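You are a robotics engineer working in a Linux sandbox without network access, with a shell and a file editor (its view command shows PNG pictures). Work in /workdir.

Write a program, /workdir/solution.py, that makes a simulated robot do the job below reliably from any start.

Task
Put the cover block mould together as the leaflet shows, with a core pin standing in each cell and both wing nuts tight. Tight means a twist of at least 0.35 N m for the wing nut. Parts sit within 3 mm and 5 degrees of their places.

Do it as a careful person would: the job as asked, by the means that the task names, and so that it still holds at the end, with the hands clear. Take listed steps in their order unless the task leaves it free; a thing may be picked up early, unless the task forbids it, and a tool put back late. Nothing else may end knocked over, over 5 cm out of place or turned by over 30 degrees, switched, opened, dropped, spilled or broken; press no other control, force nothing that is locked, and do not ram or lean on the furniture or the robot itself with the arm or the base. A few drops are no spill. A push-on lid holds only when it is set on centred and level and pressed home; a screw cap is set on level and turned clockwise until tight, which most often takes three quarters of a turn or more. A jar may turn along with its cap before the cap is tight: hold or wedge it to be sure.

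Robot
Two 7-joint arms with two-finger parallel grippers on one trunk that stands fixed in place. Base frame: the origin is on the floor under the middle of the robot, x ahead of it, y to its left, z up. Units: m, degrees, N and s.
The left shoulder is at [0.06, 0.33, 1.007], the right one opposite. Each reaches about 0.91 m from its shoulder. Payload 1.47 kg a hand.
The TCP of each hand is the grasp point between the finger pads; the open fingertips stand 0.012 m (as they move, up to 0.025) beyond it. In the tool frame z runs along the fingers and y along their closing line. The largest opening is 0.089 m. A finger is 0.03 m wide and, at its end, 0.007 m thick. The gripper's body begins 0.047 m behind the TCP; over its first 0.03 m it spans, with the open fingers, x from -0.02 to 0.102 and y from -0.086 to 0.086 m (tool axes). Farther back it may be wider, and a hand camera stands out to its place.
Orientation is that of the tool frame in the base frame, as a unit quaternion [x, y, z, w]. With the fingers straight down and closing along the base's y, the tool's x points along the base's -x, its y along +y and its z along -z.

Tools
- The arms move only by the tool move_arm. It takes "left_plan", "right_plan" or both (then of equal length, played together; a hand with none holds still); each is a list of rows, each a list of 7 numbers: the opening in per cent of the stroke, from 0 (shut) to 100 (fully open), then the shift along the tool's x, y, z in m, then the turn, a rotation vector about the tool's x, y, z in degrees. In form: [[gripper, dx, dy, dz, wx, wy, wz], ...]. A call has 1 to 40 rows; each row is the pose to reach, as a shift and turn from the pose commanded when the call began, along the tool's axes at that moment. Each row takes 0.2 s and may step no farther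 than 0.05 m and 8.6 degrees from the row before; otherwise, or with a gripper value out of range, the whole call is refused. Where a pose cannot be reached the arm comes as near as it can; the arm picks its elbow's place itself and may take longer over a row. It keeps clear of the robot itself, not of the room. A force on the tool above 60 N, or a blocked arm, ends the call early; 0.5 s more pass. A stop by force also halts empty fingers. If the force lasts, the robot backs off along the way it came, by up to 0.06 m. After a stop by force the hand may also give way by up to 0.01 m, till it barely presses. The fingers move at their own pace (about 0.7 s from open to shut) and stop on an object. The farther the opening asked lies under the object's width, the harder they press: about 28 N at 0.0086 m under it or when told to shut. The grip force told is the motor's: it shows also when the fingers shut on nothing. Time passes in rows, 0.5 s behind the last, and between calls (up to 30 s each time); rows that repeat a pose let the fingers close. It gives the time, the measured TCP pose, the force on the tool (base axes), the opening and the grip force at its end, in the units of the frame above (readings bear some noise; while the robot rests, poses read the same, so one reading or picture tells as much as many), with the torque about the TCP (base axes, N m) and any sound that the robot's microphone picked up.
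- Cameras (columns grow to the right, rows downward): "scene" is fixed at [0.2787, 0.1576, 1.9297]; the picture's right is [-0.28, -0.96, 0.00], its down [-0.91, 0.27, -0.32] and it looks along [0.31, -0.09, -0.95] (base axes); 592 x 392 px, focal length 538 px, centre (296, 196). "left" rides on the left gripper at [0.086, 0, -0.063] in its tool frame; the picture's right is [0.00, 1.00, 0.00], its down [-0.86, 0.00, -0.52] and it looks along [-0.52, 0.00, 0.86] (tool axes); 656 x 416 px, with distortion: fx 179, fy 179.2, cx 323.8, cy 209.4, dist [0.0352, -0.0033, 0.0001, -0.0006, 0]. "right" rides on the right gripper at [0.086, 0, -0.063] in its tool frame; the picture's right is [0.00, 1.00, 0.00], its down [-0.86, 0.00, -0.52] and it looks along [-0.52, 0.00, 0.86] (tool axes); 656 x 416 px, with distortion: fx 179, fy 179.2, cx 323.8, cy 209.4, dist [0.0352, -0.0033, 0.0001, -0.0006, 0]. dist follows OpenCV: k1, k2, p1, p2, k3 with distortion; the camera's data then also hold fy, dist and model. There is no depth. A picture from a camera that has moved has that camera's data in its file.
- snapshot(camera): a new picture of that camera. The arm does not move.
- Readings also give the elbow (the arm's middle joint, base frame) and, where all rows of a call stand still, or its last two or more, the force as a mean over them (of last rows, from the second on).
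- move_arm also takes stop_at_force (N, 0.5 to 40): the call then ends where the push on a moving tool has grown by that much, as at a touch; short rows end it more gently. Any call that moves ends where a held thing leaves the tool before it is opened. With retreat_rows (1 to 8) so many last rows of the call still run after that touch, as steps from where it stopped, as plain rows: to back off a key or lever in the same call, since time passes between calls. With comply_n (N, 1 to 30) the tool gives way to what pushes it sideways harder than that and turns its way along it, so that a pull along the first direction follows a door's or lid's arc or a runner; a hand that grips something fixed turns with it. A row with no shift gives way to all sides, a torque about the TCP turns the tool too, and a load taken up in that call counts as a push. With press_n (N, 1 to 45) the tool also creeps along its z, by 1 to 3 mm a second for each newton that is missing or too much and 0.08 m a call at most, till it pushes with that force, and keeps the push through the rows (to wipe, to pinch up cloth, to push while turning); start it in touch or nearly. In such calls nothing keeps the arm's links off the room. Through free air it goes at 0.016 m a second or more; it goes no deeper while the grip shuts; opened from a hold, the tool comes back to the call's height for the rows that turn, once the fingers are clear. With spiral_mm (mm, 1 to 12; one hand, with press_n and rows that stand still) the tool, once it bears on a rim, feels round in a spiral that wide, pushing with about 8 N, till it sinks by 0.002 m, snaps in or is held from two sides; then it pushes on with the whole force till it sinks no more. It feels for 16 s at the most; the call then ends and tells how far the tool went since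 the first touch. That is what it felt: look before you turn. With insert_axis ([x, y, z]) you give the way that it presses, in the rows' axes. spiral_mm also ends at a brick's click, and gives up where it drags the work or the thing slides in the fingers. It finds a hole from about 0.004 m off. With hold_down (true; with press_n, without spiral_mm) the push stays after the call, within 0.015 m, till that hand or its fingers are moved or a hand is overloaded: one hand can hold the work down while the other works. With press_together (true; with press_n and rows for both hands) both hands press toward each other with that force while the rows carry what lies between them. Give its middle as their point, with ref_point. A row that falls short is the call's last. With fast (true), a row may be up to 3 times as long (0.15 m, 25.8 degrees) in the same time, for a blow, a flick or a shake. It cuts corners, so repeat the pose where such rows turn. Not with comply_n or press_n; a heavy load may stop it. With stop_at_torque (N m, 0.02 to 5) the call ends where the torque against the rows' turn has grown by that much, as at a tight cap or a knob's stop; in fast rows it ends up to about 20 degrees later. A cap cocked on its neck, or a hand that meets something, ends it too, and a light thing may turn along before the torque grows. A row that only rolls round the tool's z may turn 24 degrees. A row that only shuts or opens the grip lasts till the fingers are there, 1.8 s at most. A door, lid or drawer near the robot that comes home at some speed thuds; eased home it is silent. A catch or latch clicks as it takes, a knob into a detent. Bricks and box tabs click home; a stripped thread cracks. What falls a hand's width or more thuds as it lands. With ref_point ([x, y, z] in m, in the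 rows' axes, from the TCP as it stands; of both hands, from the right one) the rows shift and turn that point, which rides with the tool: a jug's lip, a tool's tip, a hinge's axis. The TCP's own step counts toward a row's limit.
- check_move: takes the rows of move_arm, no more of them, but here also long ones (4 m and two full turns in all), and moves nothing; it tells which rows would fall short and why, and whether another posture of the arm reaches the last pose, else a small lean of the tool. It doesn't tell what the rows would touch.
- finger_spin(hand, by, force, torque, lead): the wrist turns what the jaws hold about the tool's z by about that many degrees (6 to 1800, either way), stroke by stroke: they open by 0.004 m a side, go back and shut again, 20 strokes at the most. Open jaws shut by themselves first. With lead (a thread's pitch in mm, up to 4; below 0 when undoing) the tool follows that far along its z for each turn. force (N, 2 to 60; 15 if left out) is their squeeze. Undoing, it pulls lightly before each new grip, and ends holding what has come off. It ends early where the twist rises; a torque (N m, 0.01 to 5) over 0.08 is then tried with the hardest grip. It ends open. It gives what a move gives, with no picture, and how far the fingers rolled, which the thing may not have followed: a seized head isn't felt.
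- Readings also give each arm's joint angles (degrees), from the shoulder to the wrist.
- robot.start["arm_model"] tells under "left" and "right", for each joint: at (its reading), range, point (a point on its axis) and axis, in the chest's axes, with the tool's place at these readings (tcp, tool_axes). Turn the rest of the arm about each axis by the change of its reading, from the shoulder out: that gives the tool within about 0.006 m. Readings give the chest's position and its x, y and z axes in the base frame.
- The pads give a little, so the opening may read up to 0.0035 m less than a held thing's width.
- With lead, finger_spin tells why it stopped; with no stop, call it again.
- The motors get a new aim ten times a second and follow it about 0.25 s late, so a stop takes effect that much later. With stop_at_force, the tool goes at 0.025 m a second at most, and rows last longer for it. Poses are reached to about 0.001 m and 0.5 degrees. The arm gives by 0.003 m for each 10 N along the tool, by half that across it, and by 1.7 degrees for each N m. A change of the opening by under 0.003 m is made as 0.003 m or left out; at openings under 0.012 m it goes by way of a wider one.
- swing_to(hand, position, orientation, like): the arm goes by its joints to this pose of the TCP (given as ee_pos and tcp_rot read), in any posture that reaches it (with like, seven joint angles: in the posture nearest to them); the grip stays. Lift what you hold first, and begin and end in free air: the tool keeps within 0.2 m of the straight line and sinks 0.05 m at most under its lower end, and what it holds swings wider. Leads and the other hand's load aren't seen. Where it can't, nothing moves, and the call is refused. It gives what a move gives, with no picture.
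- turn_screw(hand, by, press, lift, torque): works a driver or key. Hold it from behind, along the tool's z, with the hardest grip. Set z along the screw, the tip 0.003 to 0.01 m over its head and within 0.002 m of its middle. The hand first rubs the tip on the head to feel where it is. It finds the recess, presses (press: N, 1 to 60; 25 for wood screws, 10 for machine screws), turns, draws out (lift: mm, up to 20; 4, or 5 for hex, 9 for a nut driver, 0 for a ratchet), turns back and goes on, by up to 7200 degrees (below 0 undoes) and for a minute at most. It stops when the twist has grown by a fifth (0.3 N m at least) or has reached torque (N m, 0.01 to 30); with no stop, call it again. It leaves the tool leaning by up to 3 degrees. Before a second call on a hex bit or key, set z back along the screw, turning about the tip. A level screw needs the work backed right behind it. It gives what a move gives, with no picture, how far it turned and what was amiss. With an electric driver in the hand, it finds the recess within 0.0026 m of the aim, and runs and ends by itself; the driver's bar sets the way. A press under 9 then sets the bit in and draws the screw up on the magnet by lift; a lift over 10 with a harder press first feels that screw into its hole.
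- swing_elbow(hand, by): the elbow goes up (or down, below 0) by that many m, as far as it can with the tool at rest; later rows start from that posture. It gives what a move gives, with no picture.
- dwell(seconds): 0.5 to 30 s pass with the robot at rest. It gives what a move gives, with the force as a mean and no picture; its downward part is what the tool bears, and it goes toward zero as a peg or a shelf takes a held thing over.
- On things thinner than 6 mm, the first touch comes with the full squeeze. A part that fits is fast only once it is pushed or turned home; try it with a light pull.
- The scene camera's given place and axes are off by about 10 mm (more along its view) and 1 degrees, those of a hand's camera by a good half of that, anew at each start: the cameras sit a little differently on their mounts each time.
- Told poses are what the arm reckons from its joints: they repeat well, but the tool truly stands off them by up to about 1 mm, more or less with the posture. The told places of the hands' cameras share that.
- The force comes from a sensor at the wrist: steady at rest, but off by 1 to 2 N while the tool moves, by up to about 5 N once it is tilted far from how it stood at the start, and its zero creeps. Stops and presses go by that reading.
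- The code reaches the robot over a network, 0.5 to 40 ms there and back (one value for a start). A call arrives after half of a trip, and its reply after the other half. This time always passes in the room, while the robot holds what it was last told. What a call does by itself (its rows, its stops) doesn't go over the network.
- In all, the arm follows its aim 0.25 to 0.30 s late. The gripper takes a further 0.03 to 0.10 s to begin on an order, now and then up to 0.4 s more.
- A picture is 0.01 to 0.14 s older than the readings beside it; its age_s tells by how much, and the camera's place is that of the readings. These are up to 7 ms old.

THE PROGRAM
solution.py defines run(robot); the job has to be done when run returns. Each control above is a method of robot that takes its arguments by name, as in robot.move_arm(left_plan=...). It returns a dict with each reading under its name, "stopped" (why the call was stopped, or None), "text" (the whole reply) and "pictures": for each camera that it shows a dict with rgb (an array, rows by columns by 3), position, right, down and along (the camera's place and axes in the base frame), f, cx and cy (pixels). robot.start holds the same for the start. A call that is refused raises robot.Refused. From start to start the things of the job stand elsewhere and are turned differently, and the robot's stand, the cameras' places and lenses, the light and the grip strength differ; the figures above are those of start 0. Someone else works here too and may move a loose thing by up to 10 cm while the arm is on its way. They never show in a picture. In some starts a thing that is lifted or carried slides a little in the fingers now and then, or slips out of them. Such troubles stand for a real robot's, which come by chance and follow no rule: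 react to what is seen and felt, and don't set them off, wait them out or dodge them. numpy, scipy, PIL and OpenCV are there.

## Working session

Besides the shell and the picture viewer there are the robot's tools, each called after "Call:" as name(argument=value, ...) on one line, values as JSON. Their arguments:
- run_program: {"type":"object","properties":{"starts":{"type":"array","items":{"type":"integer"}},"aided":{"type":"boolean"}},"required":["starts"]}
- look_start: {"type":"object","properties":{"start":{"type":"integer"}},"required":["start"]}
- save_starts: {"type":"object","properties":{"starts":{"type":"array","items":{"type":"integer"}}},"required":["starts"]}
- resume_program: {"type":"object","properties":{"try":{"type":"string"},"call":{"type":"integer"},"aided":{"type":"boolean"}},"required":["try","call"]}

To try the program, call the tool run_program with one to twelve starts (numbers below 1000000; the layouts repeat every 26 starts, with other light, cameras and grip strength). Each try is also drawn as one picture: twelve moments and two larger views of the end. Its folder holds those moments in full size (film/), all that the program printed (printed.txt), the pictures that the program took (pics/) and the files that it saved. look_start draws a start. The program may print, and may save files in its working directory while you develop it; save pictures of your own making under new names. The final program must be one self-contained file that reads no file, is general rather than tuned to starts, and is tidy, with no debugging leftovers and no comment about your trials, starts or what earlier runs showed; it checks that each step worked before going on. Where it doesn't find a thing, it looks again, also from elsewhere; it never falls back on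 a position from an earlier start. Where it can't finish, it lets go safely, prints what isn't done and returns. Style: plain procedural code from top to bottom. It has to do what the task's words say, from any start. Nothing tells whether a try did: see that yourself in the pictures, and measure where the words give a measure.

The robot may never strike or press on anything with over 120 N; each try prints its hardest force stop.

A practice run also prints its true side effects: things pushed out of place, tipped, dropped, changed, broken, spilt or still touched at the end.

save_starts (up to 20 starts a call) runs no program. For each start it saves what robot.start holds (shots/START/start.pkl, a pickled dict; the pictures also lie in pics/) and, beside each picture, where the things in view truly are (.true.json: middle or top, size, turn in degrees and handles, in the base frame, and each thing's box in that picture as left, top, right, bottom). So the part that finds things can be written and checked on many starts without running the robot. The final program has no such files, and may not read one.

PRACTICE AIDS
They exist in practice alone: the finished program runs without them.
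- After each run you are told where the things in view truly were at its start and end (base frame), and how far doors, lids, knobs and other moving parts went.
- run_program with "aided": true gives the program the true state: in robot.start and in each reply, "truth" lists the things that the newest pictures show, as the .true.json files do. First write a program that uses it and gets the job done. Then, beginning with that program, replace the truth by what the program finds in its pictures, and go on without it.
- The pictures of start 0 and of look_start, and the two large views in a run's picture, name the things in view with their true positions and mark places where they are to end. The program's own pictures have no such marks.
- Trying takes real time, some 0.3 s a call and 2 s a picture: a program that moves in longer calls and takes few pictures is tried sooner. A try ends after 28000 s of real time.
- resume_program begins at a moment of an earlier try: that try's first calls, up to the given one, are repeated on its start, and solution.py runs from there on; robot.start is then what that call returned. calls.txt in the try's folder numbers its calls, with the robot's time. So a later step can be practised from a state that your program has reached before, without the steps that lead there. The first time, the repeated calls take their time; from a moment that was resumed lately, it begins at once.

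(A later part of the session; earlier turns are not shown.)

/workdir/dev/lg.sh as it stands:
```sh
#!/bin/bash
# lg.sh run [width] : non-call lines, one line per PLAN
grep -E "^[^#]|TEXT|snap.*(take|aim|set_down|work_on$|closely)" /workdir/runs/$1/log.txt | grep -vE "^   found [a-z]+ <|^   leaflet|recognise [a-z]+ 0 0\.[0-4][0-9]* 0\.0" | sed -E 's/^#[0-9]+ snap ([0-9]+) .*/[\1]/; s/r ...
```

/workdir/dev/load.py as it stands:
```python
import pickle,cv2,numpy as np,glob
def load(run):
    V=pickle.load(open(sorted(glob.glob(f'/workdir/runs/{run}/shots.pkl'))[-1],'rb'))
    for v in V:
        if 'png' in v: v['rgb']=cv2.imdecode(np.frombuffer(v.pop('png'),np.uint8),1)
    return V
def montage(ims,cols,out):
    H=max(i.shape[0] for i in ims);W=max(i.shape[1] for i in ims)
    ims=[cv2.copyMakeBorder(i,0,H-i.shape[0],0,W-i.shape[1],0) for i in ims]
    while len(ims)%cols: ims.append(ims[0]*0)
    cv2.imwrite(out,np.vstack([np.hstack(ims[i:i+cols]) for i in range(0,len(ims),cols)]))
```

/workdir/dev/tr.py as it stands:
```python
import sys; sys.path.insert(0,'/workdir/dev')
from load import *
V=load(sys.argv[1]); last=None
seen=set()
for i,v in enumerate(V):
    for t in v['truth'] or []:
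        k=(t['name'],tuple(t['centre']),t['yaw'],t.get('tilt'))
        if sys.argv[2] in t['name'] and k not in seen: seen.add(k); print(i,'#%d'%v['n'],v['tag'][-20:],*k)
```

```bash
cd /workdir && dev/lg.sh 038_start44 | cut -c1-250 | grep -v "no way there" | sed -n 5,24p; grep -n -B8 -A6 -m1 "REFUSED" runs/038_start44/log.txt | cut -c1-250
```

```text
 PRINT Setback: a side slipped out of the fingers [26] [27] [28] [29] found side tumbled .81 found side tumbled .81 
PLAN side (0, -36, 0, 0) left 24 .04 [. -. 0] False [30] r 0 1.0 .96 [31] r 0 .89 1.0 ih [.4 -.4 -.5] [-.1 . -.1] plate [-.2 -1.1 0] [. . .09] short .3 [32] [33] [34] r 0 .83 .71 sits [.4 -.9 -.4] [-.7 .3 .1] r 0 .89 .91 sits [.3 .3 -.1] [-.3 -.3 .2]
PLAN divider (-28.0, 0, 0, 0) right 38 .02 [1. -7. 0] False [35] r 0 .80 .59 
 PRINT INJECT divider rise work_on/insert/travel 
 PRINT Setback: a divider slipped out of the fingers [36] [37] [38] [39] r 0 .25 .20 r 0 .17 .15 found divider bench .59 
PLAN divider (-28.0, 0, 0, 0) left 186 .08 [24. -18. 0] ('STOPOVER', True, ([.521, -.112, .731])) [90] r 0 .96 .93 [91] r 0 .96 .60 ih [-.8 -. -.1] [. -.5 -.1] 
PLAN divider (-28.0, 0, 0, 0) left 26 .02 [. . -0] False [92] r 0 .90 .85 [93] r 0 .14 1.0 plate [.1 .6 0] [. . .11] short 4.0 short again -.2 
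PLAN divider (28.0, 0, 0, 0) right 24 .02 [-. -. 0] False [94] r 0 .79 .64 [95] r 0 .10 .94 plate [.1 -.2 0] [. . .03] short -.5 [96] [97] [98] r 0 .65 .60 sits [-.2 -.7 -.9] [.3 .6 -0] r 0 .74 .60 sits [-.7 -.2 -.8] [-.2 .3 .1] 
PLAN block (-103.0, 0, 0, 0) left 24 .06 [-. . 0] False [99] r 0 .96 1.0 [100] r 0 .89 .99 ih [-.1 .1 .5] [.1 -.1 -0] plate [-. .2 0] [. . .06] short .2 
PLAN block (103.0, 0, 0, 0) right 100 .05 [3. -15. 0] False [101] r 0 1.0 1.0 [102] r 0 1.0 1.0 ih [.4 -.2 -.5] [-. .4 -.1] plate [-.1 .3 0] [. . .01] short .5 [103] [104] [105] r 0 .89 1.0 sits [-1.2 -. -.4] [.2 .4 0] r 0 .88 1.0 sits [.5 .9 -1.1] [
PLAN nut (-103.0, 0, 49.6, 0) left 22 .07 [-. . 0] False [106] r 0 .90 .98 [107] r 0 .92 .85 ih [.5 -.3 1] [.3 1.1 0] plate [-.7 -.3 0] [. . -.08] nut short -4.6 twists [. .18 .23 .32 .3 .44 .46 .54 .63 .68] to go .005 
PLAN nut (103.0, 0, 49.6, 0) right 25 .07 [-. . 0] False [108] r 0 .89 .94 [109] r 0 .98 .99 ih [-.2 .1 .3] [-.7 .6 -0] plate [-. -.2 0] [. . .02] nut short -4.9 twists [.22 .18 .15 .14 .28 .37 .41 .52 .56 .62] to go .005 
PLAN pin (-56.0, 0, -12.0, 0) right 81 .03 [1. -7. 0] False [110] r 0 .8 .76 [111] r 0 .66 .5 ih [-. -.1 .8] [. .7 0] plate [-.5 -.6 0] [. . -0] short -.7 r 0 .82 .75 
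PLAN pin (0, 0, -12.0, 0) right 56 .03 [-. -. 0] False [113] r 0 .90 .75 [114] r 0 .63 .55 ih [.7 -. 1] [-. 1.2 0] plate [-.5 -.1 0] [. . .08] short -1.0 r 0 .67 1.0 r 11 .85 1.0 r 0 .87 1.0 r 0 .18 1.0 r 6 .52 .99 r 14 .53 1.0 r 0 .41 .99 r 0 .28 1.
PLAN pin (56.0, 0, -12.0, 0) right 54 .03 [-. -. 0] False [122] r 0 .88 .75 [123] r 0 .64 .53 r 1 .79 .58 ih [1.2 -. 2] [. 2.6 0] plate [-.3 . 0] [. . .12] short -2.1 r 0 .39 1.0 r 6 .75 .99 r 14 .76 1.0 r 0 .41 .99 r 0 .39 1.0 r 6 .72 1.0 r 0 .5 .94
 PRINT Setback: a pin does not sit in its place r 0 .94 .83 sits [-.2 -.8 .3] [.4 . -0] r 0 .94 .81 sits [.3 -.6 -.2] [.7 .1 -0] [138] [139] [140] [141] r 0 .88 .80 found pin fitted .88 sits [-4.7 -.3 .5] [1.1 -7.7 0] 
PLAN pin (56.0, 0, -12.0, 0) right 102 .03 [-. -1. 0] False [142] r 0 .78 .84 [143] r 0 .76 .5 ih [.4 -.1 .3] [. 1.3 -0] plate [-.4 -.3 0] [. . .1] short .2 r 0 .22 .68 r 6 .88 1.0 r 0 .5 1.0 r 0 .93 .75 [147] [148] [149] r 0 .85 .83 sits [.3 -.6 -.4
 PRINT The mould is put together. MB 319 cpu 241.647 

204-#164 t287 work_on/take/approach/travel r [0.5691, -0.209, 0.858] SW err[ 0.1 -0.4  0. ] 0.1d sr0.397,80 dj1  F[0.7, -0.1, -0.3] M[0.03, 0.09, 0.04] gap48.3/0.1 j[10, 11, 0, 127, 25, 30, -98]
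205-#165 t289 work_on/take/approach/travel r [0.5028, -0.2149, 0.8081] SW err[ 0.5 -0.1  0.2] 0.3d sr0.284,61 dj4  F[0.8, 0.2, 0.1] M[-0.01, 0.08, 0.06] gap48.3/0.1 j[8, 8, 3, 142, 89, 24, -126]
206-#166 snap 40 right work_on/take/confirm
207-   recognise divider 0 0.977 0.461 <0.5629 -0.1354 0.7340 y-126.9 t90.0>
208-#167 t291 work_on/take r [0.5065, -0.2101, 0.7994] n3 g48 err[-0.1 -0.2 -0.6] 0.2d sr0.288,60  F[0.7, -0.3, -0.2] M[0.06, 0.06, 0.07] gap48.3/0.0 j[8, 10, 3, 141, 92, 24, -128]
209-#168 t294 work_on/take/lower r [0.5248, -0.1855, 0.7604] n15 g48 err[-0.1  0.   0.1] 0.2d sr0.315,60 {'stop_at_force': 8} F[0.5, -0.1, 0.1] M[0.01, 0.04, 0.04] gap48.3/0.0 j[10, 20, 4, 134, 102, 22, -136]
210-#169 t295 work_on/take/set_opening r [0.5249, -0.1858, 0.7605] n1 g0 err[ 0.  -0.3  0.2] 0.3d sr0.315,60  F[1.0, -1.1, 0.4] M[0.07, 0.06, 0.01] gap28.0/28.1 j[10, 20, 4, 134, 102, 22, -136]
211-#170 t297 work_on/take/rise r [0.5249, -0.1854, 0.8199] n7 g0 err[ 0.   0.1 -0.4] 0.2d sr0.307,55  F[0.9, 0.1, -2.6] M[-0.02, 0.09, 0.06] gap28.0/28.1 j[10, 10, 4, 138, 86, 22, -119]
212:REFUSED work_on/set_down/travel swing_to it found no way there; nothing moved
213-PRINT Setback: it found no way there; nothing moved
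214-#171 t298 recover/set_opening r [0.5249, -0.1853, 0.8198] n1 g0 err[ 0.   0.2 -0.5] 0.2d sr0.307,55  F[0.7, 0.0, -2.4] M[-0.01, 0.08, 0.06] gap28.0/27.8 j[10, 10, 4, 138, 86, 22, -119]
215-#172 t302 recover/lift_clear r [0.525, -0.1855, 0.8794] n17 g0 err[ 0.1 -0.2 -0.4] 0.0d sr0.309,50 {'stop_at_force': 20} F[0.9, 0.3, -2.1] M[-0.06, 0.12, 0.06] gap28.0/28.0 j[10, 0, 4, 140, 70, 24, -101]
216-REFUSED recover/put_away/set_down/travel swing_to it found no way there; nothing moved
217-PRINT Setback: it found no way there; nothing moved
218-REFUSED recover/put_away/set_down/travel swing_to it found no way there; nothing moved
```

```bash
cd /workdir && sed -n '190,204p;218,250p' runs/038_start44/log.txt | cut -c1-230;  python3 dev/tr.py 038_start44 divider | head -20; grep -l "found no way" runs/*/log.txt; grep -h REFUSED runs/0[23]*/log.txt | cut -c1-150 | sort | uniq -c
```

```text
#154 t259 work_on/find_again/look_closely/travel r [0.6338, -0.1956, 0.9097] SW err[ 0.7  0.4 -0.3] 0.2d sr0.520,-80 dj1  F[0.3, 0.5, -0.6] M[-0.1, 0.04, 0.0] gap88.9/0.1 j[14, 23, -1, 97, 0, 57, 80]
#155 t261 work_on/find_again/look_closely/travel r [0.6374, -0.1934, 0.908] SW err[1.1 0.5 0. ] 0.3d sr0.539,-145 dj2  F[0.5, 0.3, -0.9] M[-0.04, 0.08, 0.0] gap88.9/0.1 j[15, 27, -2, 91, 1, 62, 144]
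#156 snap 36 right work_on/find_again/look_closely
#157 t264 work_on/find_again/look_closely/travel r [0.6297, -0.1942, 0.908] SW err[ 0.6 -0.2  0. ] 0.1d sr0.532,-60 dj0  F[0.3, 0.1, 0.0] M[-0.02, 0.05, 0.0] gap88.9/0.0 j[13, 25, 0, 93, 0, 62, 60]
#158 snap 37 right work_on/find_again/look_closely
#159 t266 work_on/find_again/look_closely/travel r [0.6293, -0.2009, 0.9084] SW err[0.8 0.3 0.4] 0.2d sr0.529,25 dj2  F[0.5, 0.0, -0.2] M[-0.01, 0.06, 0.0] gap88.9/0.0 j[12, 24, 2, 94, -1, 61, -25]
#160 snap 38 right work_on/find_again/look_closely
#161 t269 work_on/find_again/look_closely/travel r [0.6362, -0.2028, 0.9079] SW err[ 0.6 -0.4 -0.1] 0.2d sr0.535,111 dj2  F[0.4, 0.2, -0.2] M[-0.05, 0.05, 0.0] gap88.9/0.0 j[11, 26, 2, 92, -1, 62, -110]
#162 snap 39 right work_on/find_again/look_closely
   recognise divider 0 0.253 0.205 <0.6637 0.0562 0.7491 y-83.1 t1.8>
   recognise divider 0 0.17 0.158 <0.6731 -0.0043 0.7477 y-82.0 t0.4>
   found divider bench 0.599 <0.5627 -0.1352 0.7340 y-126.8 t90.0>
PLAN divider (-28.0, 0, 0, 0) right 167 0.048 [ 30. -22.   0.] ('STOPOVER', True, array([ 0.521, -0.112,  0.731]))
#163 t286 work_on/take/approach/set_opening r [0.6361, -0.2028, 0.9078] n1 g48 err[-0.  -0.6 -0.2] 0.1d sr0.535,111  F[0.3, 0.0, -0.1] M[0.0, 0.05, 0.0] gap48.3/0.1 j[11, 26, 2, 92, -1, 62, -110]
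#164 t287 work_on/take/approach/travel r [0.5691, -0.209, 0.858] SW err[ 0.1 -0.4  0. ] 0.1d sr0.397,80 dj1  F[0.7, -0.1, -0.3] M[0.03, 0.09, 0.04] gap48.3/0.1 j[10, 11, 0, 127, 25, 30, -98]
REFUSED recover/put_away/set_down/travel swing_to it found no way there; nothing moved
PRINT Setback: it found no way there; nothing moved
#173 t309 recover/let_down/lower r [0.5256, -0.1854, 0.7609] n30 g0 err[ 0.7 -0.1 -0.5] 0.1d sr0.316,60 {'stop_at_force': 5} F[0.7, 0.0, -2.2] M[-0.02, 0.08, 0.05] gap28.0/28.1 j[10, 20, 5, 134, 101, 22, -136]
#174 t310 recover/let_down/lower r [0.5254, -0.1854, 0.7604] n30 g0 err[ 5.000e-01 -1.000e-01  1.174e+02] 0.1d sr0.316,60 {'stop_at_force': 5} F[0.9, -0.6, -1.0] M[0.09, 0.09, 0.08] gap28.0/28.3 j[10, 20, 4, 134, 102, 22, -136] ST
#175 t311 recover/let_down/release/set_opening r [0.5255, -0.1854, 0.7604] n1 g38 err[0.1 0.  0. ] 0.0d sr0.316,60  F[0.9, -0.1, -0.4] M[0.07, 0.06, 0.08] gap38.5/0.0 j[10, 20, 4, 134, 102, 22, -136]
#176 t313 recover/let_down/withdraw r [0.5029, -0.2141, 0.8083] n6 g38 err[-0.5  0.5  0.4] 0.0d sr0.284,60  F[0.9, -0.1, 0.0] M[0.03, 0.09, 0.08] gap38.5/0.0 j[8, 8, 3, 142, 90, 24, -126]
#177 t314 work_on/find_again/look_closely/set_opening r [0.5025, -0.2146, 0.8082] n1 g89 err[-0.9  0.   0.3] 0.0d sr0.283,60  F[0.6, 0.0, -0.3] M[0.04, 0.04, 0.06] gap88.9/0.0 j[8, 8, 3, 142, 90, 24, -126]
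#178 t317 work_on/find_again/look_closely/travel r [0.5241, -0.1865, 0.8415] SW err[0.3 0.4 0.2] 0.2d sr0.335,-14 dj2  F[0.1, -0.1, -0.1] M[0.03, -0.01, 0.01] gap88.9/0.0 j[17, 6, -1, 138, 46, 21, -20]
#179 t320 work_on/find_again/look_closely/travel r [0.5447, -0.159, 0.8747] SW err[ 0.  -0.   0.1] 0.2d sr0.407,-82 dj4  F[0.6, 0.3, 0.2] M[-0.06, 0.09, 0.02] gap88.9/0.1 j[22, 9, -4, 125, 13, 36, 72]
#180 t322 work_on/find_again/look_closely/travel r [0.5662, -0.1315, 0.9085] SW err[ 0.6 -0.4  0.5] 0.3d sr0.491,-145 dj1  F[0.5, -0.3, -0.2] M[0.04, 0.08, 0.0] gap88.9/0.0 j[22, 17, -1, 105, 1, 58, 145]
#181 snap 41 right work_on/find_again/look_closely
#182 t324 work_on/find_again/look_closely/travel r [0.5595, -0.1323, 0.9081] SW err[ 1.1 -0.1  0.1] 0.1d sr0.485,-60 dj2  F[0.3, -0.2, -0.4] M[0.04, 0.05, 0.0] gap88.9/0.0 j[20, 16, 2, 107, -1, 58, 61]
#183 snap 42 right work_on/find_again/look_closely
#184 t327 work_on/find_again/look_closely/travel r [0.559, -0.139, 0.9082] SW err[0.1 0.4 0.2] 0.3d sr0.482,25 dj4  F[0.2, -0.1, -0.5] M[0.01, 0.02, 0.0] gap88.9/0.1 j[18, 15, 4, 108, -1, 57, -24]
#185 snap 43 right work_on/find_again/look_closely
#186 t330 work_on/find_again/look_closely/travel r [0.5664, -0.1395, 0.9083] SW err[0.3 0.  0.3] 0.3d sr0.488,111 dj1  F[0.5, -0.2, -0.5] M[0.05, 0.07, 0.0] gap88.9/0.1 j[20, 16, 1, 106, 0, 58, -111]
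#187 snap 44 right work_on/find_again/look_closely
   recognise divider 0 0.241 0.118 <0.6628 0.0564 0.7477 y-83.1 t0.8>
   recognise divider 0 0.22 0.117 <0.6690 -0.0032 0.7468 y-83.6 t1.4>
   found divider bench 0.796 <0.5634 -0.1352 0.7340 y-127.4 t90.0>
PLAN divider (-28.0, 0, 0, 0) right 168 0.048 [ 30. -23.   0.] ('STOPOVER', True, array([ 0.521, -0.112,  0.731]))
#188 t344 work_on/take/approach/set_opening r [0.5664, -0.1396, 0.9084] n1 g48 err[-0.2 -0.2  0.4] 0.2d sr0.488,111  F[0.4, -0.1, -0.5] M[0.02, 0.06, 0.0] gap47.9/0.1 j[20, 16, 1, 106, 0, 58, -110]
#189 t345 work_on/take/approach/travel r [0.533, -0.1795, 0.8548] SW err[ 0.9 -0.2  0.2] 0.1d sr0.362,77 dj1  F[0.2, 0.1, -0.2] M[0.01, 0.0, 0.01] gap47.9/0.0 j[14, 7, 1, 134, 28, 25, -98]
#190 t347 work_on/take/approach/travel r [0.5026, -0.2142, 0.8076] SW err[ 0.3 -0.  -0.3] 0.3d sr0.282,59 dj5  F[0.3, 0.2, 0.0] M[-0.01, 0.02, 0.02] gap47.9/0.0 j[6, 8, 5, 142, 91, 23, -126]
#191 snap 45 right work_on/take/confirm
   recognise divider 0 1.0 0.45 <0.5632 -0.1353 0.7340 y-127.2 t90.0>
#192 t348 work_on/take r [0.5064, -0.2093, 0.7998] n3 g48 err[-0.2  0.1 -0.2] 0.3d sr0.288,60  F[1.0, -0.1, -0.4] M[0.06, 0.06, 0.08] gap47.9/0.1 j[6, 10, 6, 141, 92, 23, -128]
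#193 t352 work_on/take/lower r [0.5245, -0.1851, 0.7602] n15 g48 err[-0.5  0.1 -0.2] 0.3d sr0.315,60 {'stop_at_force': 8} F[0.4, -0.4, -0.1] M[0.08, 0.02, 0.06] gap47.9/0.1 j[11, 20, 4, 134, 102, 22, -136]
#194 t353 work_on/take/set_opening r [0.525, -0.1855, 0.7605] n1 g0 err[ 0.  -0.3  0.1] 0.2d sr0.315,60  F[-1.0, -0.9, 1.4] M[0.16, 0.15, 0.15] gap28.0/28.0 j[11, 20, 4, 134, 102, 22, -136]
#195 t355 work_on/take/rise r [0.5247, -0.1855, 0.8198] n6 g0 err[-0.3 -0.3 -0.6] 0.3d sr0.307,55  F[0.3, -0.4, -1.9] M[0.01, 0.08, 0.05] gap28.0/27.5 j[11, 10, 4, 138, 87, 21, -119]
REFUSED work_on/set_down/travel swing_to it found no way there; nothing moved
PRINT Setback: it found no way there; nothing moved
#196 t356 recover/set_opening r [0.5247, -0.1854, 0.8197] n1 g0 err[-0.3 -0.2 -0.7] 0.3d sr0.307,55  F[0.4, -0.4, -1.9] M[0.01, 0.08, 0.05] gap28.0/28.1 j[11, 10, 4, 138, 87, 21, -119]
0 #5 survey divider plate (0.632, -0.199, 0.77) -83.0 0
0 #5 survey divider plate (0.639, -0.252, 0.77) -83.0 0
36 #156 d_again/look_closely divider plate (0.543, -0.162, 0.734) 54.0 90
46 #206 d_again/look_closely divider plate (0.543, -0.161, 0.734) 54.0 90
51 #231 d_again/look_closely divider plate (0.542, -0.161, 0.734) 54.0 90
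56 #256 d_again/look_closely divider plate (0.542, -0.16, 0.734) 53.0 90
61 #281 d_again/look_closely divider plate (0.542, -0.16, 0.734) 54.0 90
71 #331 d_again/look_closely divider plate (0.541, -0.159, 0.734) 54.0 90
76 #356 d_again/look_closely divider plate (0.54, -0.16, 0.734) 54.0 90
81 #381 d_again/look_closely divider plate (0.54, -0.159, 0.734) 54.0 90
91 #428 work_on/set_down divider plate (0.521, -0.111, 0.813) -180.0 0
92 #440 work_on/take/confirm divider plate (0.521, -0.112, 0.763) -179.0 0
93 #448 work_on/insert/aim divider plate (0.662, 0.055, 0.838) -83.0 0
94 #461 work_on/take/confirm divider plate (0.662, 0.056, 0.781) -83.0 0
95 #470 work_on/insert/aim divider plate (0.668, -0.004, 0.839) -83.0 0
96 #482 inspect/look_closely divider plate (0.669, -0.004, 0.781) -83.0 0
runs/038_start44/log.txt
     20 REFUSED recover/put_away/set_down/travel swing_to it found no way there; nothing moved
     10 REFUSED work_on/set_down/travel swing_to it found no way there; nothing moved
```

```bash
cd /workdir && python3 dev/tr.py 038_start40 nut; dev/lg.sh 038_start40 | cut -c1-330 | grep -i "nut\|block" | head -14;  grep -n -B5 "nut slipped" runs/038_start40/log.txt | cut -c1-230; sed -n '/^#184/,/^#192/p' runs/038_start41/log.txt | cut -c1-250
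```

```text
0 #5 survey wing nut (0.727, 0.491, 0.744) -133.0 0
0 #5 survey wing nut (0.655, -0.331, 0.744) 29.0 0
58 #271 _on/start_thread/aim wing nut (0.638, 0.155, 0.839) 27.0 0
59 #349 work_on/take/confirm wing nut (0.638, 0.154, 0.812) -137.0 0
59 #349 work_on/take/confirm wing nut (0.636, -0.403, 0.744) 28.0 0
65 #381 d_again/look_closely wing nut (0.643, -0.019, 0.765) -125.0 37
70 #400 d_again/look_closely wing nut (0.642, -0.018, 0.765) -124.0 35
PLAN block (-103.0, 0, 0, 0) left 24 .06 [-. -. 0] False [47] r 0 .99 1.0 
 PRINT INJECT block end work_on/insert/aim 
 PRINT Setback: a block slipped out of the fingers [48] [49] [50] [51] r 0 .91 1.0 found block fitted .90 sits [-.5 -.3 .4] [1.3 -.2 -2.3] 
PLAN block (103.0, 0, 0, 0) left 102 .06 [-17. -15. 0] False [52] r 0 1.0 1.0 [53] r 0 1.0 1.0 ih [-.6 .1 .3] [.1 .3 .1] plate [-. . 0] [. . .06] short .1 [54] [55] [56] r 0 .99 1.0 sits [-.7 . -.2] [-.2 -.3 -2.8] r 0 .84 1.0 sits [.1 .9 .1] [-.3 .3 .1] 
PLAN nut (-103.0, 0, 49.6, 0) left 41 .07 [-. . 0] False [57] r 0 .95 .81 [58] r 0 .98 .99 ih [-.2 .1 .4] [.1 .8 0] plate [-.1 -. 0] [. . -.05] nut short -4.2 twists [.15 .09 .1 .26 .34] twists [.37 .44 .52 .59 .6 ] to go .004 
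PLAN nut (103.0, 0, 49.6, 0) right 29 .07 [-. . 0] False [59] 
 PRINT Setback: a nut is no longer where it was [60] [61] [62] [63] found nut tumbled .84 found nut tumbled .84 found nut tumbled .85 
PLAN nut (103.0, 0, 49.6, 0) right 30 .07 [. -2. 0] False [64] r 0 .96 .98 
 PRINT INJECT nut end work_on/start_thread/aim 
 PRINT Setback: a nut slipped out of the fingers [65] [66] [67] [68] found nut tumbled .76 found nut tumbled .80 
PLAN rescue nut None 
PLAN drag nut right [5. -9. 0] [-.06 . 0] r 0 .84 .57 [70] [71] [72] [73] found nut tumbled .85 found nut tumbled .87 found nut tumbled .87 
PLAN rescue nut None 
 PRINT Setback: a nut lies out of the fingers' reach [74] [75] [76] [77] found nut tumbled .83 found nut tumbled .83 
460-#370 t640 work_on/start_thread/travel r [0.6032, -0.1787, 0.8507] SW err[0.3 0.3 0.3] 0.2d sr0.494,73 dj1  F[0.1, 0.2, -0.7] M[-0.03, 0.04, 0.02] gap51.5/27.9 j[15, 25, 1, 104, -1, 50, -72]
461-#371 t642 work_on/start_thread/travel r [0.6118, -0.0758, 0.8671] SW err[0.7 0.4 0.6] 0.2d sr0.542,135 dj1  F[0.3, 0.2, -0.8] M[-0.02, 0.07, 0.02] gap51.5/27.9 j[24, 32, 1, 90, 0, 58, -134]
462-#372 t644 work_on/start_thread/travel r [0.6572, -0.0546, 0.867] SW err[0.7 0.6 0.5] 0.2d sr0.592,135 dj1  F[0.2, 0.2, -1.1] M[-0.04, 0.06, 0.02] gap51.5/27.6 j[24, 43, 1, 72, -1, 65, -134]
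463-PRINT INJECT nut end work_on/start_thread/aim
464-#375 t648 work_on/start_thread/aim r [0.657, -0.0547, 0.8521] n4 g0 err[ 0.2  0.4 -0.1] 0.2d sr0.589,135  F[0.3, 0.4, -0.1] M[-0.06, 0.07, 0.02] gap0.0/23.0 j[24, 44, 1, 73, -1, 64, -134]
465:PRINT Setback: a nut slipped out of the fingers
#184 t306 work_on/take/set_opening l [0.4824, 0.4249, 0.7854] n1 g0 err[-0.2  0.2  0.1] 0.2d sr0.358,-38  F[0.6, -0.4, 0.2] M[0.06, 0.09, -0.01] gap46.8/27.6 j[-11, 12, -1, 136, 0, 32, -38]
#185 t308 work_on/take/rise l [0.4829, 0.4253, 0.8569] n7 g0 err[0.3 0.6 0.4] 0.2d sr0.371,-38  F[0.8, -0.2, -4.4] M[0.03, 0.12, 0.0] gap46.8/28.1 j[-11, 2, -2, 134, 0, 44, -38]
#186 t309 work_on/insert/travel l [0.4833, 0.4251, 0.9] SW err[0.7 0.2 2.9] 0.2d sr0.384,-38 dj2 TEXT heard: thud  F[0.5, -0.3, 0.1] M[0.03, 0.07, -0.01] gap37.8/0.8 j[-11, -2, -2, 131, 0, 51, -38]
PRINT Setback: a block shifted in the fingers
#187 t309 recover/set_opening l [0.4828, 0.4248, 0.8975] n1 g0 err[0.2 0.1 0. ] 0.2d sr0.383,-38  F[0.5, -0.4, 0.2] M[0.05, 0.07, 0.02] gap21.1/2.9 j[-11, -2, -2, 131, 0, 51, -38] STOP row 1 (left hand): the held thing left the tool; the commanded po
PRINT Setback: a block shifted in the fingers
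#188 t311 recover/put_away/set_down/travel l [0.5352, 0.401, 0.8348] SW err[ 0.3  0.2 -0.3] 0.3d sr0.412,-8 dj1  F[0.5, -0.6, 0.2] M[0.07, 0.07, 0.0] gap0.0/23.4 j[-8, 13, -1, 125, 0, 43, -8]
PRINT Setback: a block slipped out of the fingers
#189 t312 work_on/find_again/look_closely/set_opening l [0.5352, 0.4009, 0.835] n1 g89 err[ 0.3  0.3 -0.4] 0.3d sr0.412,-8  F[0.8, -0.4, 0.1] M[0.06, 0.11, 0.0] gap88.9/0.0 j[-8, 13, -1, 125, 0, 43, -8]
#190 t314 work_on/find_again/look_closely/travel l [0.5375, 0.3994, 0.8752] SW err[-0.1 -0.5  0.4] 0.1d sr0.422,69 dj3  F[0.9, -0.1, 0.1] M[-0.01, 0.14, 0.0] gap88.9/0.0 j[-5, 9, -3, 122, 0, 49, 68]
#191 t316 work_on/find_again/look_closely/travel l [0.5403, 0.3988, 0.9152] SW err[ 0.1 -0.2  0.7] 0.4d sr0.437,146 dj8  F[0.5, 0.0, 0.4] M[-0.02, 0.08, 0.0] gap88.9/0.2 j[0, 6, -8, 119, 1, 55, 145]
#192 snap 44 left work_on/find_again/look_closely
#1840 t3485 work_on/find_again/hints_at/look_over_bench/travel l [0.5934, 0.2676, 1.0052] SW err[-0.7  0.3  0.1] 0.3d sr0.508,-83 dj2  F[0.2, 0.0, 0.3] M[-0.01, 0.0, 0.01] gap88.9/0.0 j[5, 9, 2, 100, 0, 67, -82]
#1841 t3487 work_on/find_again/hints_at/look_over_bench/travel l [0.7335, 0.2235, 0.9747] SW err[-0.6  0.3  0.2] 0.3d sr0.620,-79 dj2  F[0.3, -0.2, 0.1] M[0.02, 0.01, 0.01] gap88.9/0.1 j[8, 42, 2, 58, -2, 76, -78]
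#1842 snap 553 left work_on/find_again/hints_at/look_over_bench
#1843 t3489 work_on/find_again/hints_at/look_over_bench/travel l [0.5927, 0.204, 0.9742] SW err[ 0.6 -0.3 -0.3] 0.3d sr0.506,-90 dj3  F[0.2, -0.3, 0.4] M[0.04, 0.01, 0.01] gap88.9/0.1 j[11, 13, 3, 101, -1, 64, -89]
#1844 t3490 work_on/find_again/hints_at/look_over_bench/travel l [0.464, 0.1873, 0.9748] SW err[-0.4  0.   0.3] 0.2d sr0.413,-98 dj0  F[0.7, 0.0, -0.2] M[-0.02, 0.08, 0.01] gap88.9/0.1 j[20, -8, 0, 124, 0, 64, -98]
#1845 snap 554 left work_on/find_again/hints_at/look_over_bench
#1846 t3492 work_on/find_again/hints_at/look_over_bench/travel l [0.4849, 0.3339, 0.9746] SW err[0.  0.3 0.1] 0.3d sr0.410,-109 dj1  F[0.4, -0.3, 0.2] M[0.03, 0.03, 0.01] gap88.9/0.0 j[1, -9, -1, 125, 0, 64, -109]
#1847 t3493 work_on/find_again/hints_at/look_over_bench/travel l [0.5035, 0.4659, 0.9749] SW err[0.2 0.7 0.4] 0.2d sr0.444,-118 dj10  F[0.4, -0.4, 0.1] M[0.05, 0.01, 0.01] gap88.9/0.0 j[-7, -1, -10, 117, 0, 64, -118]
#1848 snap 555 left work_on/find_again/hints_at/look_over_bench
#1849 t3495 work_on/find_again/hints_at/look_over_bench/travel l [0.5893, 0.4116, 0.9746] SW err[-0.6  0.1  0.1] 0.3d sr0.508,-85 dj0  F[0.2, -0.3, 0.0] M[0.01, 0.01, 0.02] gap88.9/0.1 j[-8, 12, 0, 100, 0, 68, -85]
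#1850 t3496 work_on/find_again/hints_at/look_over_bench/travel l [0.6641, 0.366, 0.975] SW err[-0.1  0.7  0.5] 0.4d sr0.572,-59 dj1  F[0.4, 0.3, -0.2] M[-0.07, 0.03, 0.01] gap88.9/0.1 j[-3, 27, -1, 80, 0, 74, -59]
#1851 snap 556 left work_on/find_again/hints_at/look_over_bench
#1852 t3498 work_on/find_again/hints_at/look_over_bench/travel l [0.7389, 0.4515, 0.9755] SW err[-0.   0.3  1. ] 0.1d sr0.606,-99 dj3  F[0.8, 0.0, 0.9] M[-0.04, 0.08, 0.01] gap88.9/0.1 j[-12, 38, 3, 65, -2, 67, -98]
#1853 snap 557 left work_on/find_again/hints_at/look_over_bench
#1854 t3500 work_on/find_again/hints_at/look_over_bench/park/travel l [0.5841, 0.4185, 1.0087] SW err[ 0.9 -0.4  0.5] 0.3d sr0.489,-99 dj1  F[0.6, 0.0, 0.6] M[-0.03, 0.06, 0.01] gap88.9/0.1 j[-11, 5, 1, 105, 0, 63, -99]
#1855 t3501 work_on/find_again/hints_at/look_over_bench/park/travel l [0.4415, 0.3893, 1.0385] SW err[-0.1 -0.2 -0.3] 0.1d sr0.403,-99 dj1  F[0.6, -0.2, 0.2] M[0.01, 0.05, 0.0] gap88.9/0.0 j[-10, -21, 1, 126, 0, 71, -99]
#1856 t3503 work_on/find_again/hints_at/look_over_bench/park/travel l [0.3002, 0.359, 1.0694] SW err[ 0.2 -1.1  0. ] 0.3d sr0.351,-98 dj0  F[0.5, -0.2, 0.2] M[0.02, 0.06, 0.02] gap88.9/0.0 j[-7, -47, 0, 138, 0, 89, -98]
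#1857 t3505 work_on/find_again/hints_at/look_over_bench/travel r [0.4372, -0.2501, 1.0371] SW err[-0.2 -0.2 -0. ] 0.2d sr0.393,84 dj0  F[1.4, -1.7, 0.3] M[0.26, 0.22, 0.03] gap88.9/0.0 j[12, -22, 0, 129, 1, 68, -85]
#1858 t3507 work_on/find_again/hints_at/look_over_bench/travel r [0.5634, -0.1499, 1.007] SW err[ 0.  -1.   0.6] 0.2d sr0.476,80 dj5  F[1.5, -1.7, 0.1] M[0.26, 0.24, 0.06] gap88.9/0.0 j[15, 4, 5, 109, 0, 58, -80]
#1859 t3508 work_on/find_again/hints_at/look_over_bench/travel r [0.6899, -0.0484, 0.976] SW err[ 0.6 -0.5  0.3] 0.2d sr0.584,79 dj0  F[1.6, -1.8, -0.4] M[0.28, 0.24, 0.09] gap88.9/0.0 j[24, 33, 0, 75, -1, 57, -78]
#1860 snap 558 right work_on/find_again/hints_at/look_over_bench
#1861 t3510 work_on/find_again/hints_at/look_over_bench/travel r [0.5657, -0.0165, 0.9763] SW err[-0.2 -0.2  0.6] 0.2d sr0.532,90 dj1  F[1.1, -1.9, -0.2] M[0.29, 0.18, 0.04] gap88.9/0.0 j[31, 19, 1, 93, -2, 61, -89]
#1862 t3510 work_on/find_again/hints_at/look_over_bench/travel r [0.4553, 0.0112, 0.9762] SW err[-0.8 -0.5  0.5] 0.5d sr0.494,98 dj2  F[1.1, -1.0, 0.4] M[0.17, 0.18, 0.0] gap88.9/0.0 j[39, 10, 2, 104, -1, 66, -98]
#1863 snap 559 right work_on/find_again/hints_at/look_over_bench
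#1864 t3512 work_on/find_again/hints_at/look_over_bench/travel r [0.471, -0.1354, 0.9762] SW err[ 0.2 -0.8  0.5] 0.3d sr0.435,107 dj4  F[1.3, -1.4, 0.6] M[0.21, 0.21, -0.01] gap88.9/0.0 j[29, -3, -4, 119, 0, 64, -107]
#1865 t3514 work_on/find_again/hints_at/look_over_bench/travel r [0.4845, -0.265, 0.9752] SW err[ 0.5  1.3 -0.5] 0.1d sr0.413,118 dj1  F[1.2, -1.4, 0.3] M[0.22, 0.19, 0.0] gap88.9/0.1 j[9, -8, -1, 124, 0, 64, -118]
#1866 snap 560 right work_on/find_again/hints_at/look_over_bench
#1867 t3516 work_on/find_again/hints_at/look_over_bench/travel r [0.5728, -0.2123, 0.9758] SW err[-0.5  0.1  0.1] 0.2d sr0.499,86 dj2  F[1.4, -1.2, 0.8] M[0.19, 0.21, 0.0] gap88.9/0.0 j[11, 10, 2, 103, 0, 67, -85]
#1868 t3517 work_on/find_again/hints_at/look_over_bench/travel r [0.6499, -0.1664, 0.9753] SW err[ 0.  -0.2 -0.4] 0.4d sr0.579,59 dj1  F[1.9, -2.1, 0.4] M[0.32, 0.29, 0.0] gap88.9/0.2 j[15, 29, 0, 77, 0, 75, -59]
#1869 snap 561 right work_on/find_again/hints_at/look_over_bench
#1870 t3519 work_on/find_again/hints_at/look_over_bench/travel r [0.74, -0.2691, 0.9755] SW err[-0.6 -0.2 -0.2] 0.3d sr0.622,98 dj3  F[1.5, -1.5, 0.1] M[0.23, 0.24, 0.02] gap88.9/0.0 j[4, 42, 3, 56, -2, 77, -97]
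#1871 snap 562 right work_on/find_again/hints_at/look_over_bench
#1872 t3524 work_on/find_again/look_closely/park/travel r [0.5846, -0.3004, 1.0089] SW err[ 0.4  0.9 -0.5] 0.2d sr0.499,96 dj0  F[1.1, -1.5, 0.6] M[0.24, 0.19, 0.01] gap88.9/0.0 j[3, 7, 0, 103, 0, 67, -96]
#1873 t3525 work_on/find_again/look_closely/park/travel r [0.442, -0.3301, 1.0401] SW err[-0.1  0.6  0.1] 0.4d sr0.407,96 dj2  F[1.5, -1.5, 0.8] M[0.23, 0.24, 0.01] gap88.9/0.0 j[2, -20, -2, 126, 0, 73, -95]
#1874 t3526 work_on/find_again/look_closely/park/travel r [0.2998, -0.3601, 1.0704] SW err[-0.2  0.  -0.2] 0.4d sr0.350,99 dj1  F[1.2, -1.4, 0.5] M[0.22, 0.19, -0.01] gap88.9/0.1 j[-6, -47, -1, 138, 0, 89, -98]
#1875 t3530 work_on/find_again/look_closely/travel l [0.4233, 0.3062, 1.0163] SW err[ 0.6 -0.4  0.3] 0.3d sr0.386,-10 dj0  F[0.4, -0.1, 0.5] M[-0.01, 0.02, 0.01] gap88.9/0.0 j[4, -22, 0, 131, 0, 72, -10]
#1876 t3532 work_on/find_again/look_closely/travel l [0.5456, 0.2526, 0.9633] SW err[ 0.3 -0.5  0.7] 0.4d sr0.464,73 dj4  F[0.5, 0.1, 0.2] M[-0.05, 0.05, 0.01] gap88.9/0.1 j[5, 5, 4, 112, 0, 64, 73]
#1877 t3534 work_on/find_again/look_closely/travel l [0.6558, 0.2053, 0.9143] SW err[ 0.1  0.4 -0.2] 0.1d sr0.554,145 dj3  F[0.5, 0.3, -0.1] M[-0.09, 0.07, 0.01] gap88.9/0.1 j[14, 29, -3, 86, 1, 65, 144]
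#1878 snap 563 left work_on/find_again/look_closely
#1879 t3537 work_on/find_again/look_closely/travel l [0.6485, 0.2044, 0.9149] SW err[ 0.  -0.4  0.4] 0.1d sr0.549,60 dj1  F[0.2, 0.1, 0.2] M[-0.04, 0.0, 0.01] gap88.9/0.1 j[11, 28, 1, 88, 0, 64, 61]
#1880 snap 564 left work_on/find_again/look_closely
#1881 t3539 work_on/find_again/look_closely/travel l [0.6479, 0.2117, 0.9149] SW err[ 0.2 -0.3  0.4] 0.3d sr0.546,-25 dj2  F[0.7, 0.2, 0.4] M[-0.07, 0.06, 0.02] gap88.9/0.1 j[10, 28, 2, 88, -1, 64, -25]
#1882 snap 565 left work_on/find_again/look_closely
#1883 t3542 work_on/find_again/look_closely/travel l [0.6548, 0.2132, 0.9146] SW err[-0.  -0.2  0.1] 0.2d sr0.552,-110 dj3  F[0.4, -0.1, 0.3] M[-0.02, 0.04, 0.02] gap88.9/0.1 j[9, 29, 3, 86, -1, 65, -110]
#1884 snap 566 left work_on/find_again/look_closely
   recognise nut 0 0.0 0.0 <0.6494 -0.0121 0.8082 y-93.1 t0.2>
#1885 t3546 work_on/find_again/look_closely/park/travel l [0.5278, 0.2656, 0.9702] SW err[-0.3 -0.2  0.4] 0.1d sr0.448,-103 dj1  F[0.6, -0.1, 0.1] M[0.0, 0.06, 0.0] gap88.9/0.0 j[6, 0, 1, 116, 0, 64, -103]
#1886 t3547 work_on/find_again/look_closely/park/travel l [0.414, 0.3128, 1.0201] SW err[-0.1 -0.1  0.5] 0.3d sr0.380,-99 dj1  F[0.7, 0.0, 0.0] M[-0.02, 0.07, 0.02] gap88.9/0.1 j[4, -24, -1, 132, 0, 72, -99]
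#1887 t3549 work_on/find_again/look_closely/park/travel l [0.3, 0.3601, 1.0694] SW err[-0. -0.  0.] 0.2d sr0.351,-100 dj1  F[0.6, 0.0, 0.2] M[-0.03, 0.06, 0.01] gap88.9/0.1 j[-8, -47, 1, 138, 0, 89, -101]
#1888 t3552 work_on/find_again/look_closely/travel r [0.4192, -0.2389, 1.0171] SW err[-0.5  0.  -0.4] 0.3d sr0.390,12 dj1  F[1.5, -1.6, 0.3] M[0.24, 0.23, -0.01] gap88.9/0.1 j[14, -21, 0, 130, 0, 71, -12]
#1889 t3554 work_on/find_again/look_closely/travel r [0.5396, -0.1172, 0.9636] SW err[ 0.2  0.6 -0.8] 0.3d sr0.494,-64 dj5  F[1.8, -1.2, 0.4] M[0.19, 0.27, 0.0] gap88.9/0.0 j[19, 11, 5, 104, -1, 65, 64]
#1890 t3556 work_on/find_again/look_closely/travel r [0.6491, -0.0061, 0.9156] SW err[-0.1  0.6 -0.1] 0.1d sr0.616,-128 dj0  F[1.8, -1.4, 0.5] M[0.23, 0.27, 0.0] gap88.9/0.1 j[29, 45, 0, 60, 0, 75, 128]
#1891 snap 567 right work_on/find_again/look_closely
#1892 t3559 work_on/find_again/look_closely/travel r [0.6433, -0.0106, 0.9157] SW err[ 0.2  0.  -0. ] 0.2d sr0.609,-43 dj0  F[1.9, -1.2, 0.4] M[0.19, 0.29, 0.0] gap88.9/0.1 j[29, 43, 0, 63, 0, 74, 43]
#1893 snap 568 right work_on/find_again/look_closely
#1894 t3561 work_on/find_again/look_closely/travel r [0.6465, -0.0174, 0.9158] SW err[-0.  -0.4  0.1] 0.2d sr0.609,43 dj3  F[1.6, -1.3, 0.3] M[0.21, 0.24, -0.01] gap88.9/0.1 j[26, 43, 3, 64, -2, 74, -42]
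#1895 snap 569 right work_on/find_again/look_closely
#1896 t3564 work_on/find_again/look_closely/travel r [0.6539, -0.0143, 0.9151] SW err[ 0.8 -0.1 -0.6] 0.2d sr0.617,127 dj2  F[1.6, -1.1, 0.1] M[0.18, 0.25, -0.01] gap88.9/0.1 j[27, 45, 2, 60, -1, 75, -127]
#1897 snap 570 right work_on/find_again/look_closely
   recognise nut 0 0.156 0.0 <0.6468 -0.0115 0.7998 y-93.4 t0.2>
#1898 t3579 work_on/find_again/look_closely/travel r [0.6393, -0.0663, 0.9157] SW err[-0.1 -0.3 -0. ] 0.2d sr0.581,45 dj0  F[2.0, -1.1, 0.6] M[0.18, 0.31, 0.0] gap88.9/0.2 j[25, 36, 0, 76, 0, 69, -45]
#1899 t3581 work_on/find_again/look_closely/travel r [0.6256, -0.1176, 0.9148] SW err[-0.   0.3 -0.9] 0.3d sr0.551,-38 dj1  F[1.8, -1.2, 0.6] M[0.19, 0.27, -0.01] gap88.9/0.0 j[21, 28, -1, 87, 0, 64, 37]
#1900 t3583 work_on/find_again/look_closely/travel r [0.613, -0.1649, 0.915] SW err[-0.1  0.1 -0.7] 0.2d sr0.525,-112 dj1  F[1.5, -1.6, 0.4] M[0.25, 0.23, 0.0] gap88.9/0.0 j[17, 23, -1, 95, 0, 62, 112]
#1901 snap 571 right work_on/find_again/look_closely
#1902 t3586 work_on/find_again/look_closely/travel r [0.6071, -0.1695, 0.9151] SW err[-0.3 -0.1 -0.6] 0.3d sr0.517,-26 dj1  F[1.5, -1.1, 0.5] M[0.17, 0.23, 0.0] gap88.9/0.1 j[15, 22, 1, 98, -1, 61, 27]
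#1903 snap 572 right work_on/find_again/look_closely
#1904 t3588 work_on/find_again/look_closely/travel r [0.6115, -0.1757, 0.9157] SW err[ 0.2 -0.2 -0. ] 0.1d sr0.521,60 dj2  F[1.4, -1.2, 0.6] M[0.18, 0.22, 0.0] gap88.9/0.1 j[14, 22, 2, 97, -1, 61, -59]
#1905 snap 573 right work_on/find_again/look_closely
#1906 t3591 work_on/find_again/look_closely/travel r [0.6173, -0.1724, 0.9154] SW err[-0.4 -0.3 -0.3] 0.3d sr0.528,145 dj1  F[1.5, -1.3, 0.5] M[0.2, 0.23, 0.0] gap88.9/0.1 j[15, 24, 1, 94, 0, 62, -144]
#1907 snap 574 right work_on/find_again/look_closely
   recognise nut 0 0.199 0.0 <0.6488 -0.0103 0.8072 y-93.7 t1.2>
#1908 t3603 work_on/find_again/look_closely/travel r [0.604, -0.1515, 0.9154] SW err[-0.2  0.3 -0.3] 0.2d sr0.521,48 dj0  F[1.6, -1.1, 0.7] M[0.17, 0.24, 0.0] gap88.9/0.0 j[18, 22, 0, 96, 0, 62, -47]
#1909 t3606 work_on/find_again/look_closely/travel r [0.5908, -0.1314, 0.9152] SW err[-0.   0.1 -0.5] 0.2d sr0.515,-49 dj2  F[1.4, -1.2, 0.8] M[0.18, 0.21, 0.0] gap88.9/0.0 j[22, 21, -2, 98, 1, 61, 48]
#1910 t3608 work_on/find_again/look_closely/travel r [0.5777, -0.1108, 0.9154] SW err[ 0.3  0.4 -0.3] 0.2d sr0.510,-145 dj2  F[1.3, -1.2, 0.3] M[0.18, 0.19, 0.0] gap88.9/0.1 j[24, 20, -2, 100, 0, 60, 145]
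#1911 snap 575 right work_on/find_again/look_closely
#1912 t3611 work_on/find_again/look_closely/travel r [0.5702, -0.1125, 0.9156] SW err[-0.1 -0.1 -0.1] 0.2d sr0.503,-60 dj2  F[1.2, -1.1, 0.9] M[0.17, 0.18, 0.0] gap88.9/0.0 j[22, 19, 2, 102, -1, 60, 61]
#1913 snap 576 right work_on/find_again/look_closely
#1914 t3613 work_on/find_again/look_closely/travel r [0.5712, -0.1202, 0.9154] SW err[ 0.2 -0.6 -0.3] 0.3d sr0.501,26 dj1  F[1.2, -1.3, 0.3] M[0.2, 0.19, 0.0] gap88.9/0.1 j[22, 18, 1, 102, 0, 60, -26]
#1915 snap 577 right work_on/find_again/look_closely
#1916 t3616 work_on/find_again/look_closely/travel r [0.5778, -0.1195, 0.9154] SW err[-0.4  0.1 -0.3] 0.2d sr0.508,111 dj0  F[1.2, -1.4, 0.3] M[0.21, 0.18, 0.0] gap88.9/0.0 j[22, 20, 0, 100, 0, 60, -110]
#1917 snap 578 right work_on/find_again/look_closely
   recognise nut 0 0.108 0.0 <0.6475 -0.0127 0.8090 y-91.4 t0.9>
#1918 t3629 work_on/find_again/look_closely/travel r [0.5762, -0.1345, 0.9153] SW err[-0.1  0.2 -0.4] 0.0d sr0.501,26 dj1  F[1.5, -1.1, 0.5] M[0.17, 0.24, 0.0] gap88.9/0.1 j[21, 18, -1, 102, 0, 60, -26]
#1919 t3631 work_on/find_again/look_closely/travel r [0.5742, -0.1482, 0.9153] SW err[-0.4  0.2 -0.4] 0.1d sr0.494,-52 dj0  F[1.4, -1.3, 0.1] M[0.2, 0.22, 0.0] gap88.9/0.1 j[20, 17, 0, 104, 0, 59, 51]
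#1920 t3634 work_on/find_again/look_closely/travel r [0.5726, -0.1616, 0.9154] SW err[-0.3  0.5 -0.3] 0.1d sr0.489,-129 dj2  F[1.4, -1.4, 0.4] M[0.22, 0.21, 0.0] gap88.9/0.0 j[20, 16, -2, 106, 1, 59, 128]
```

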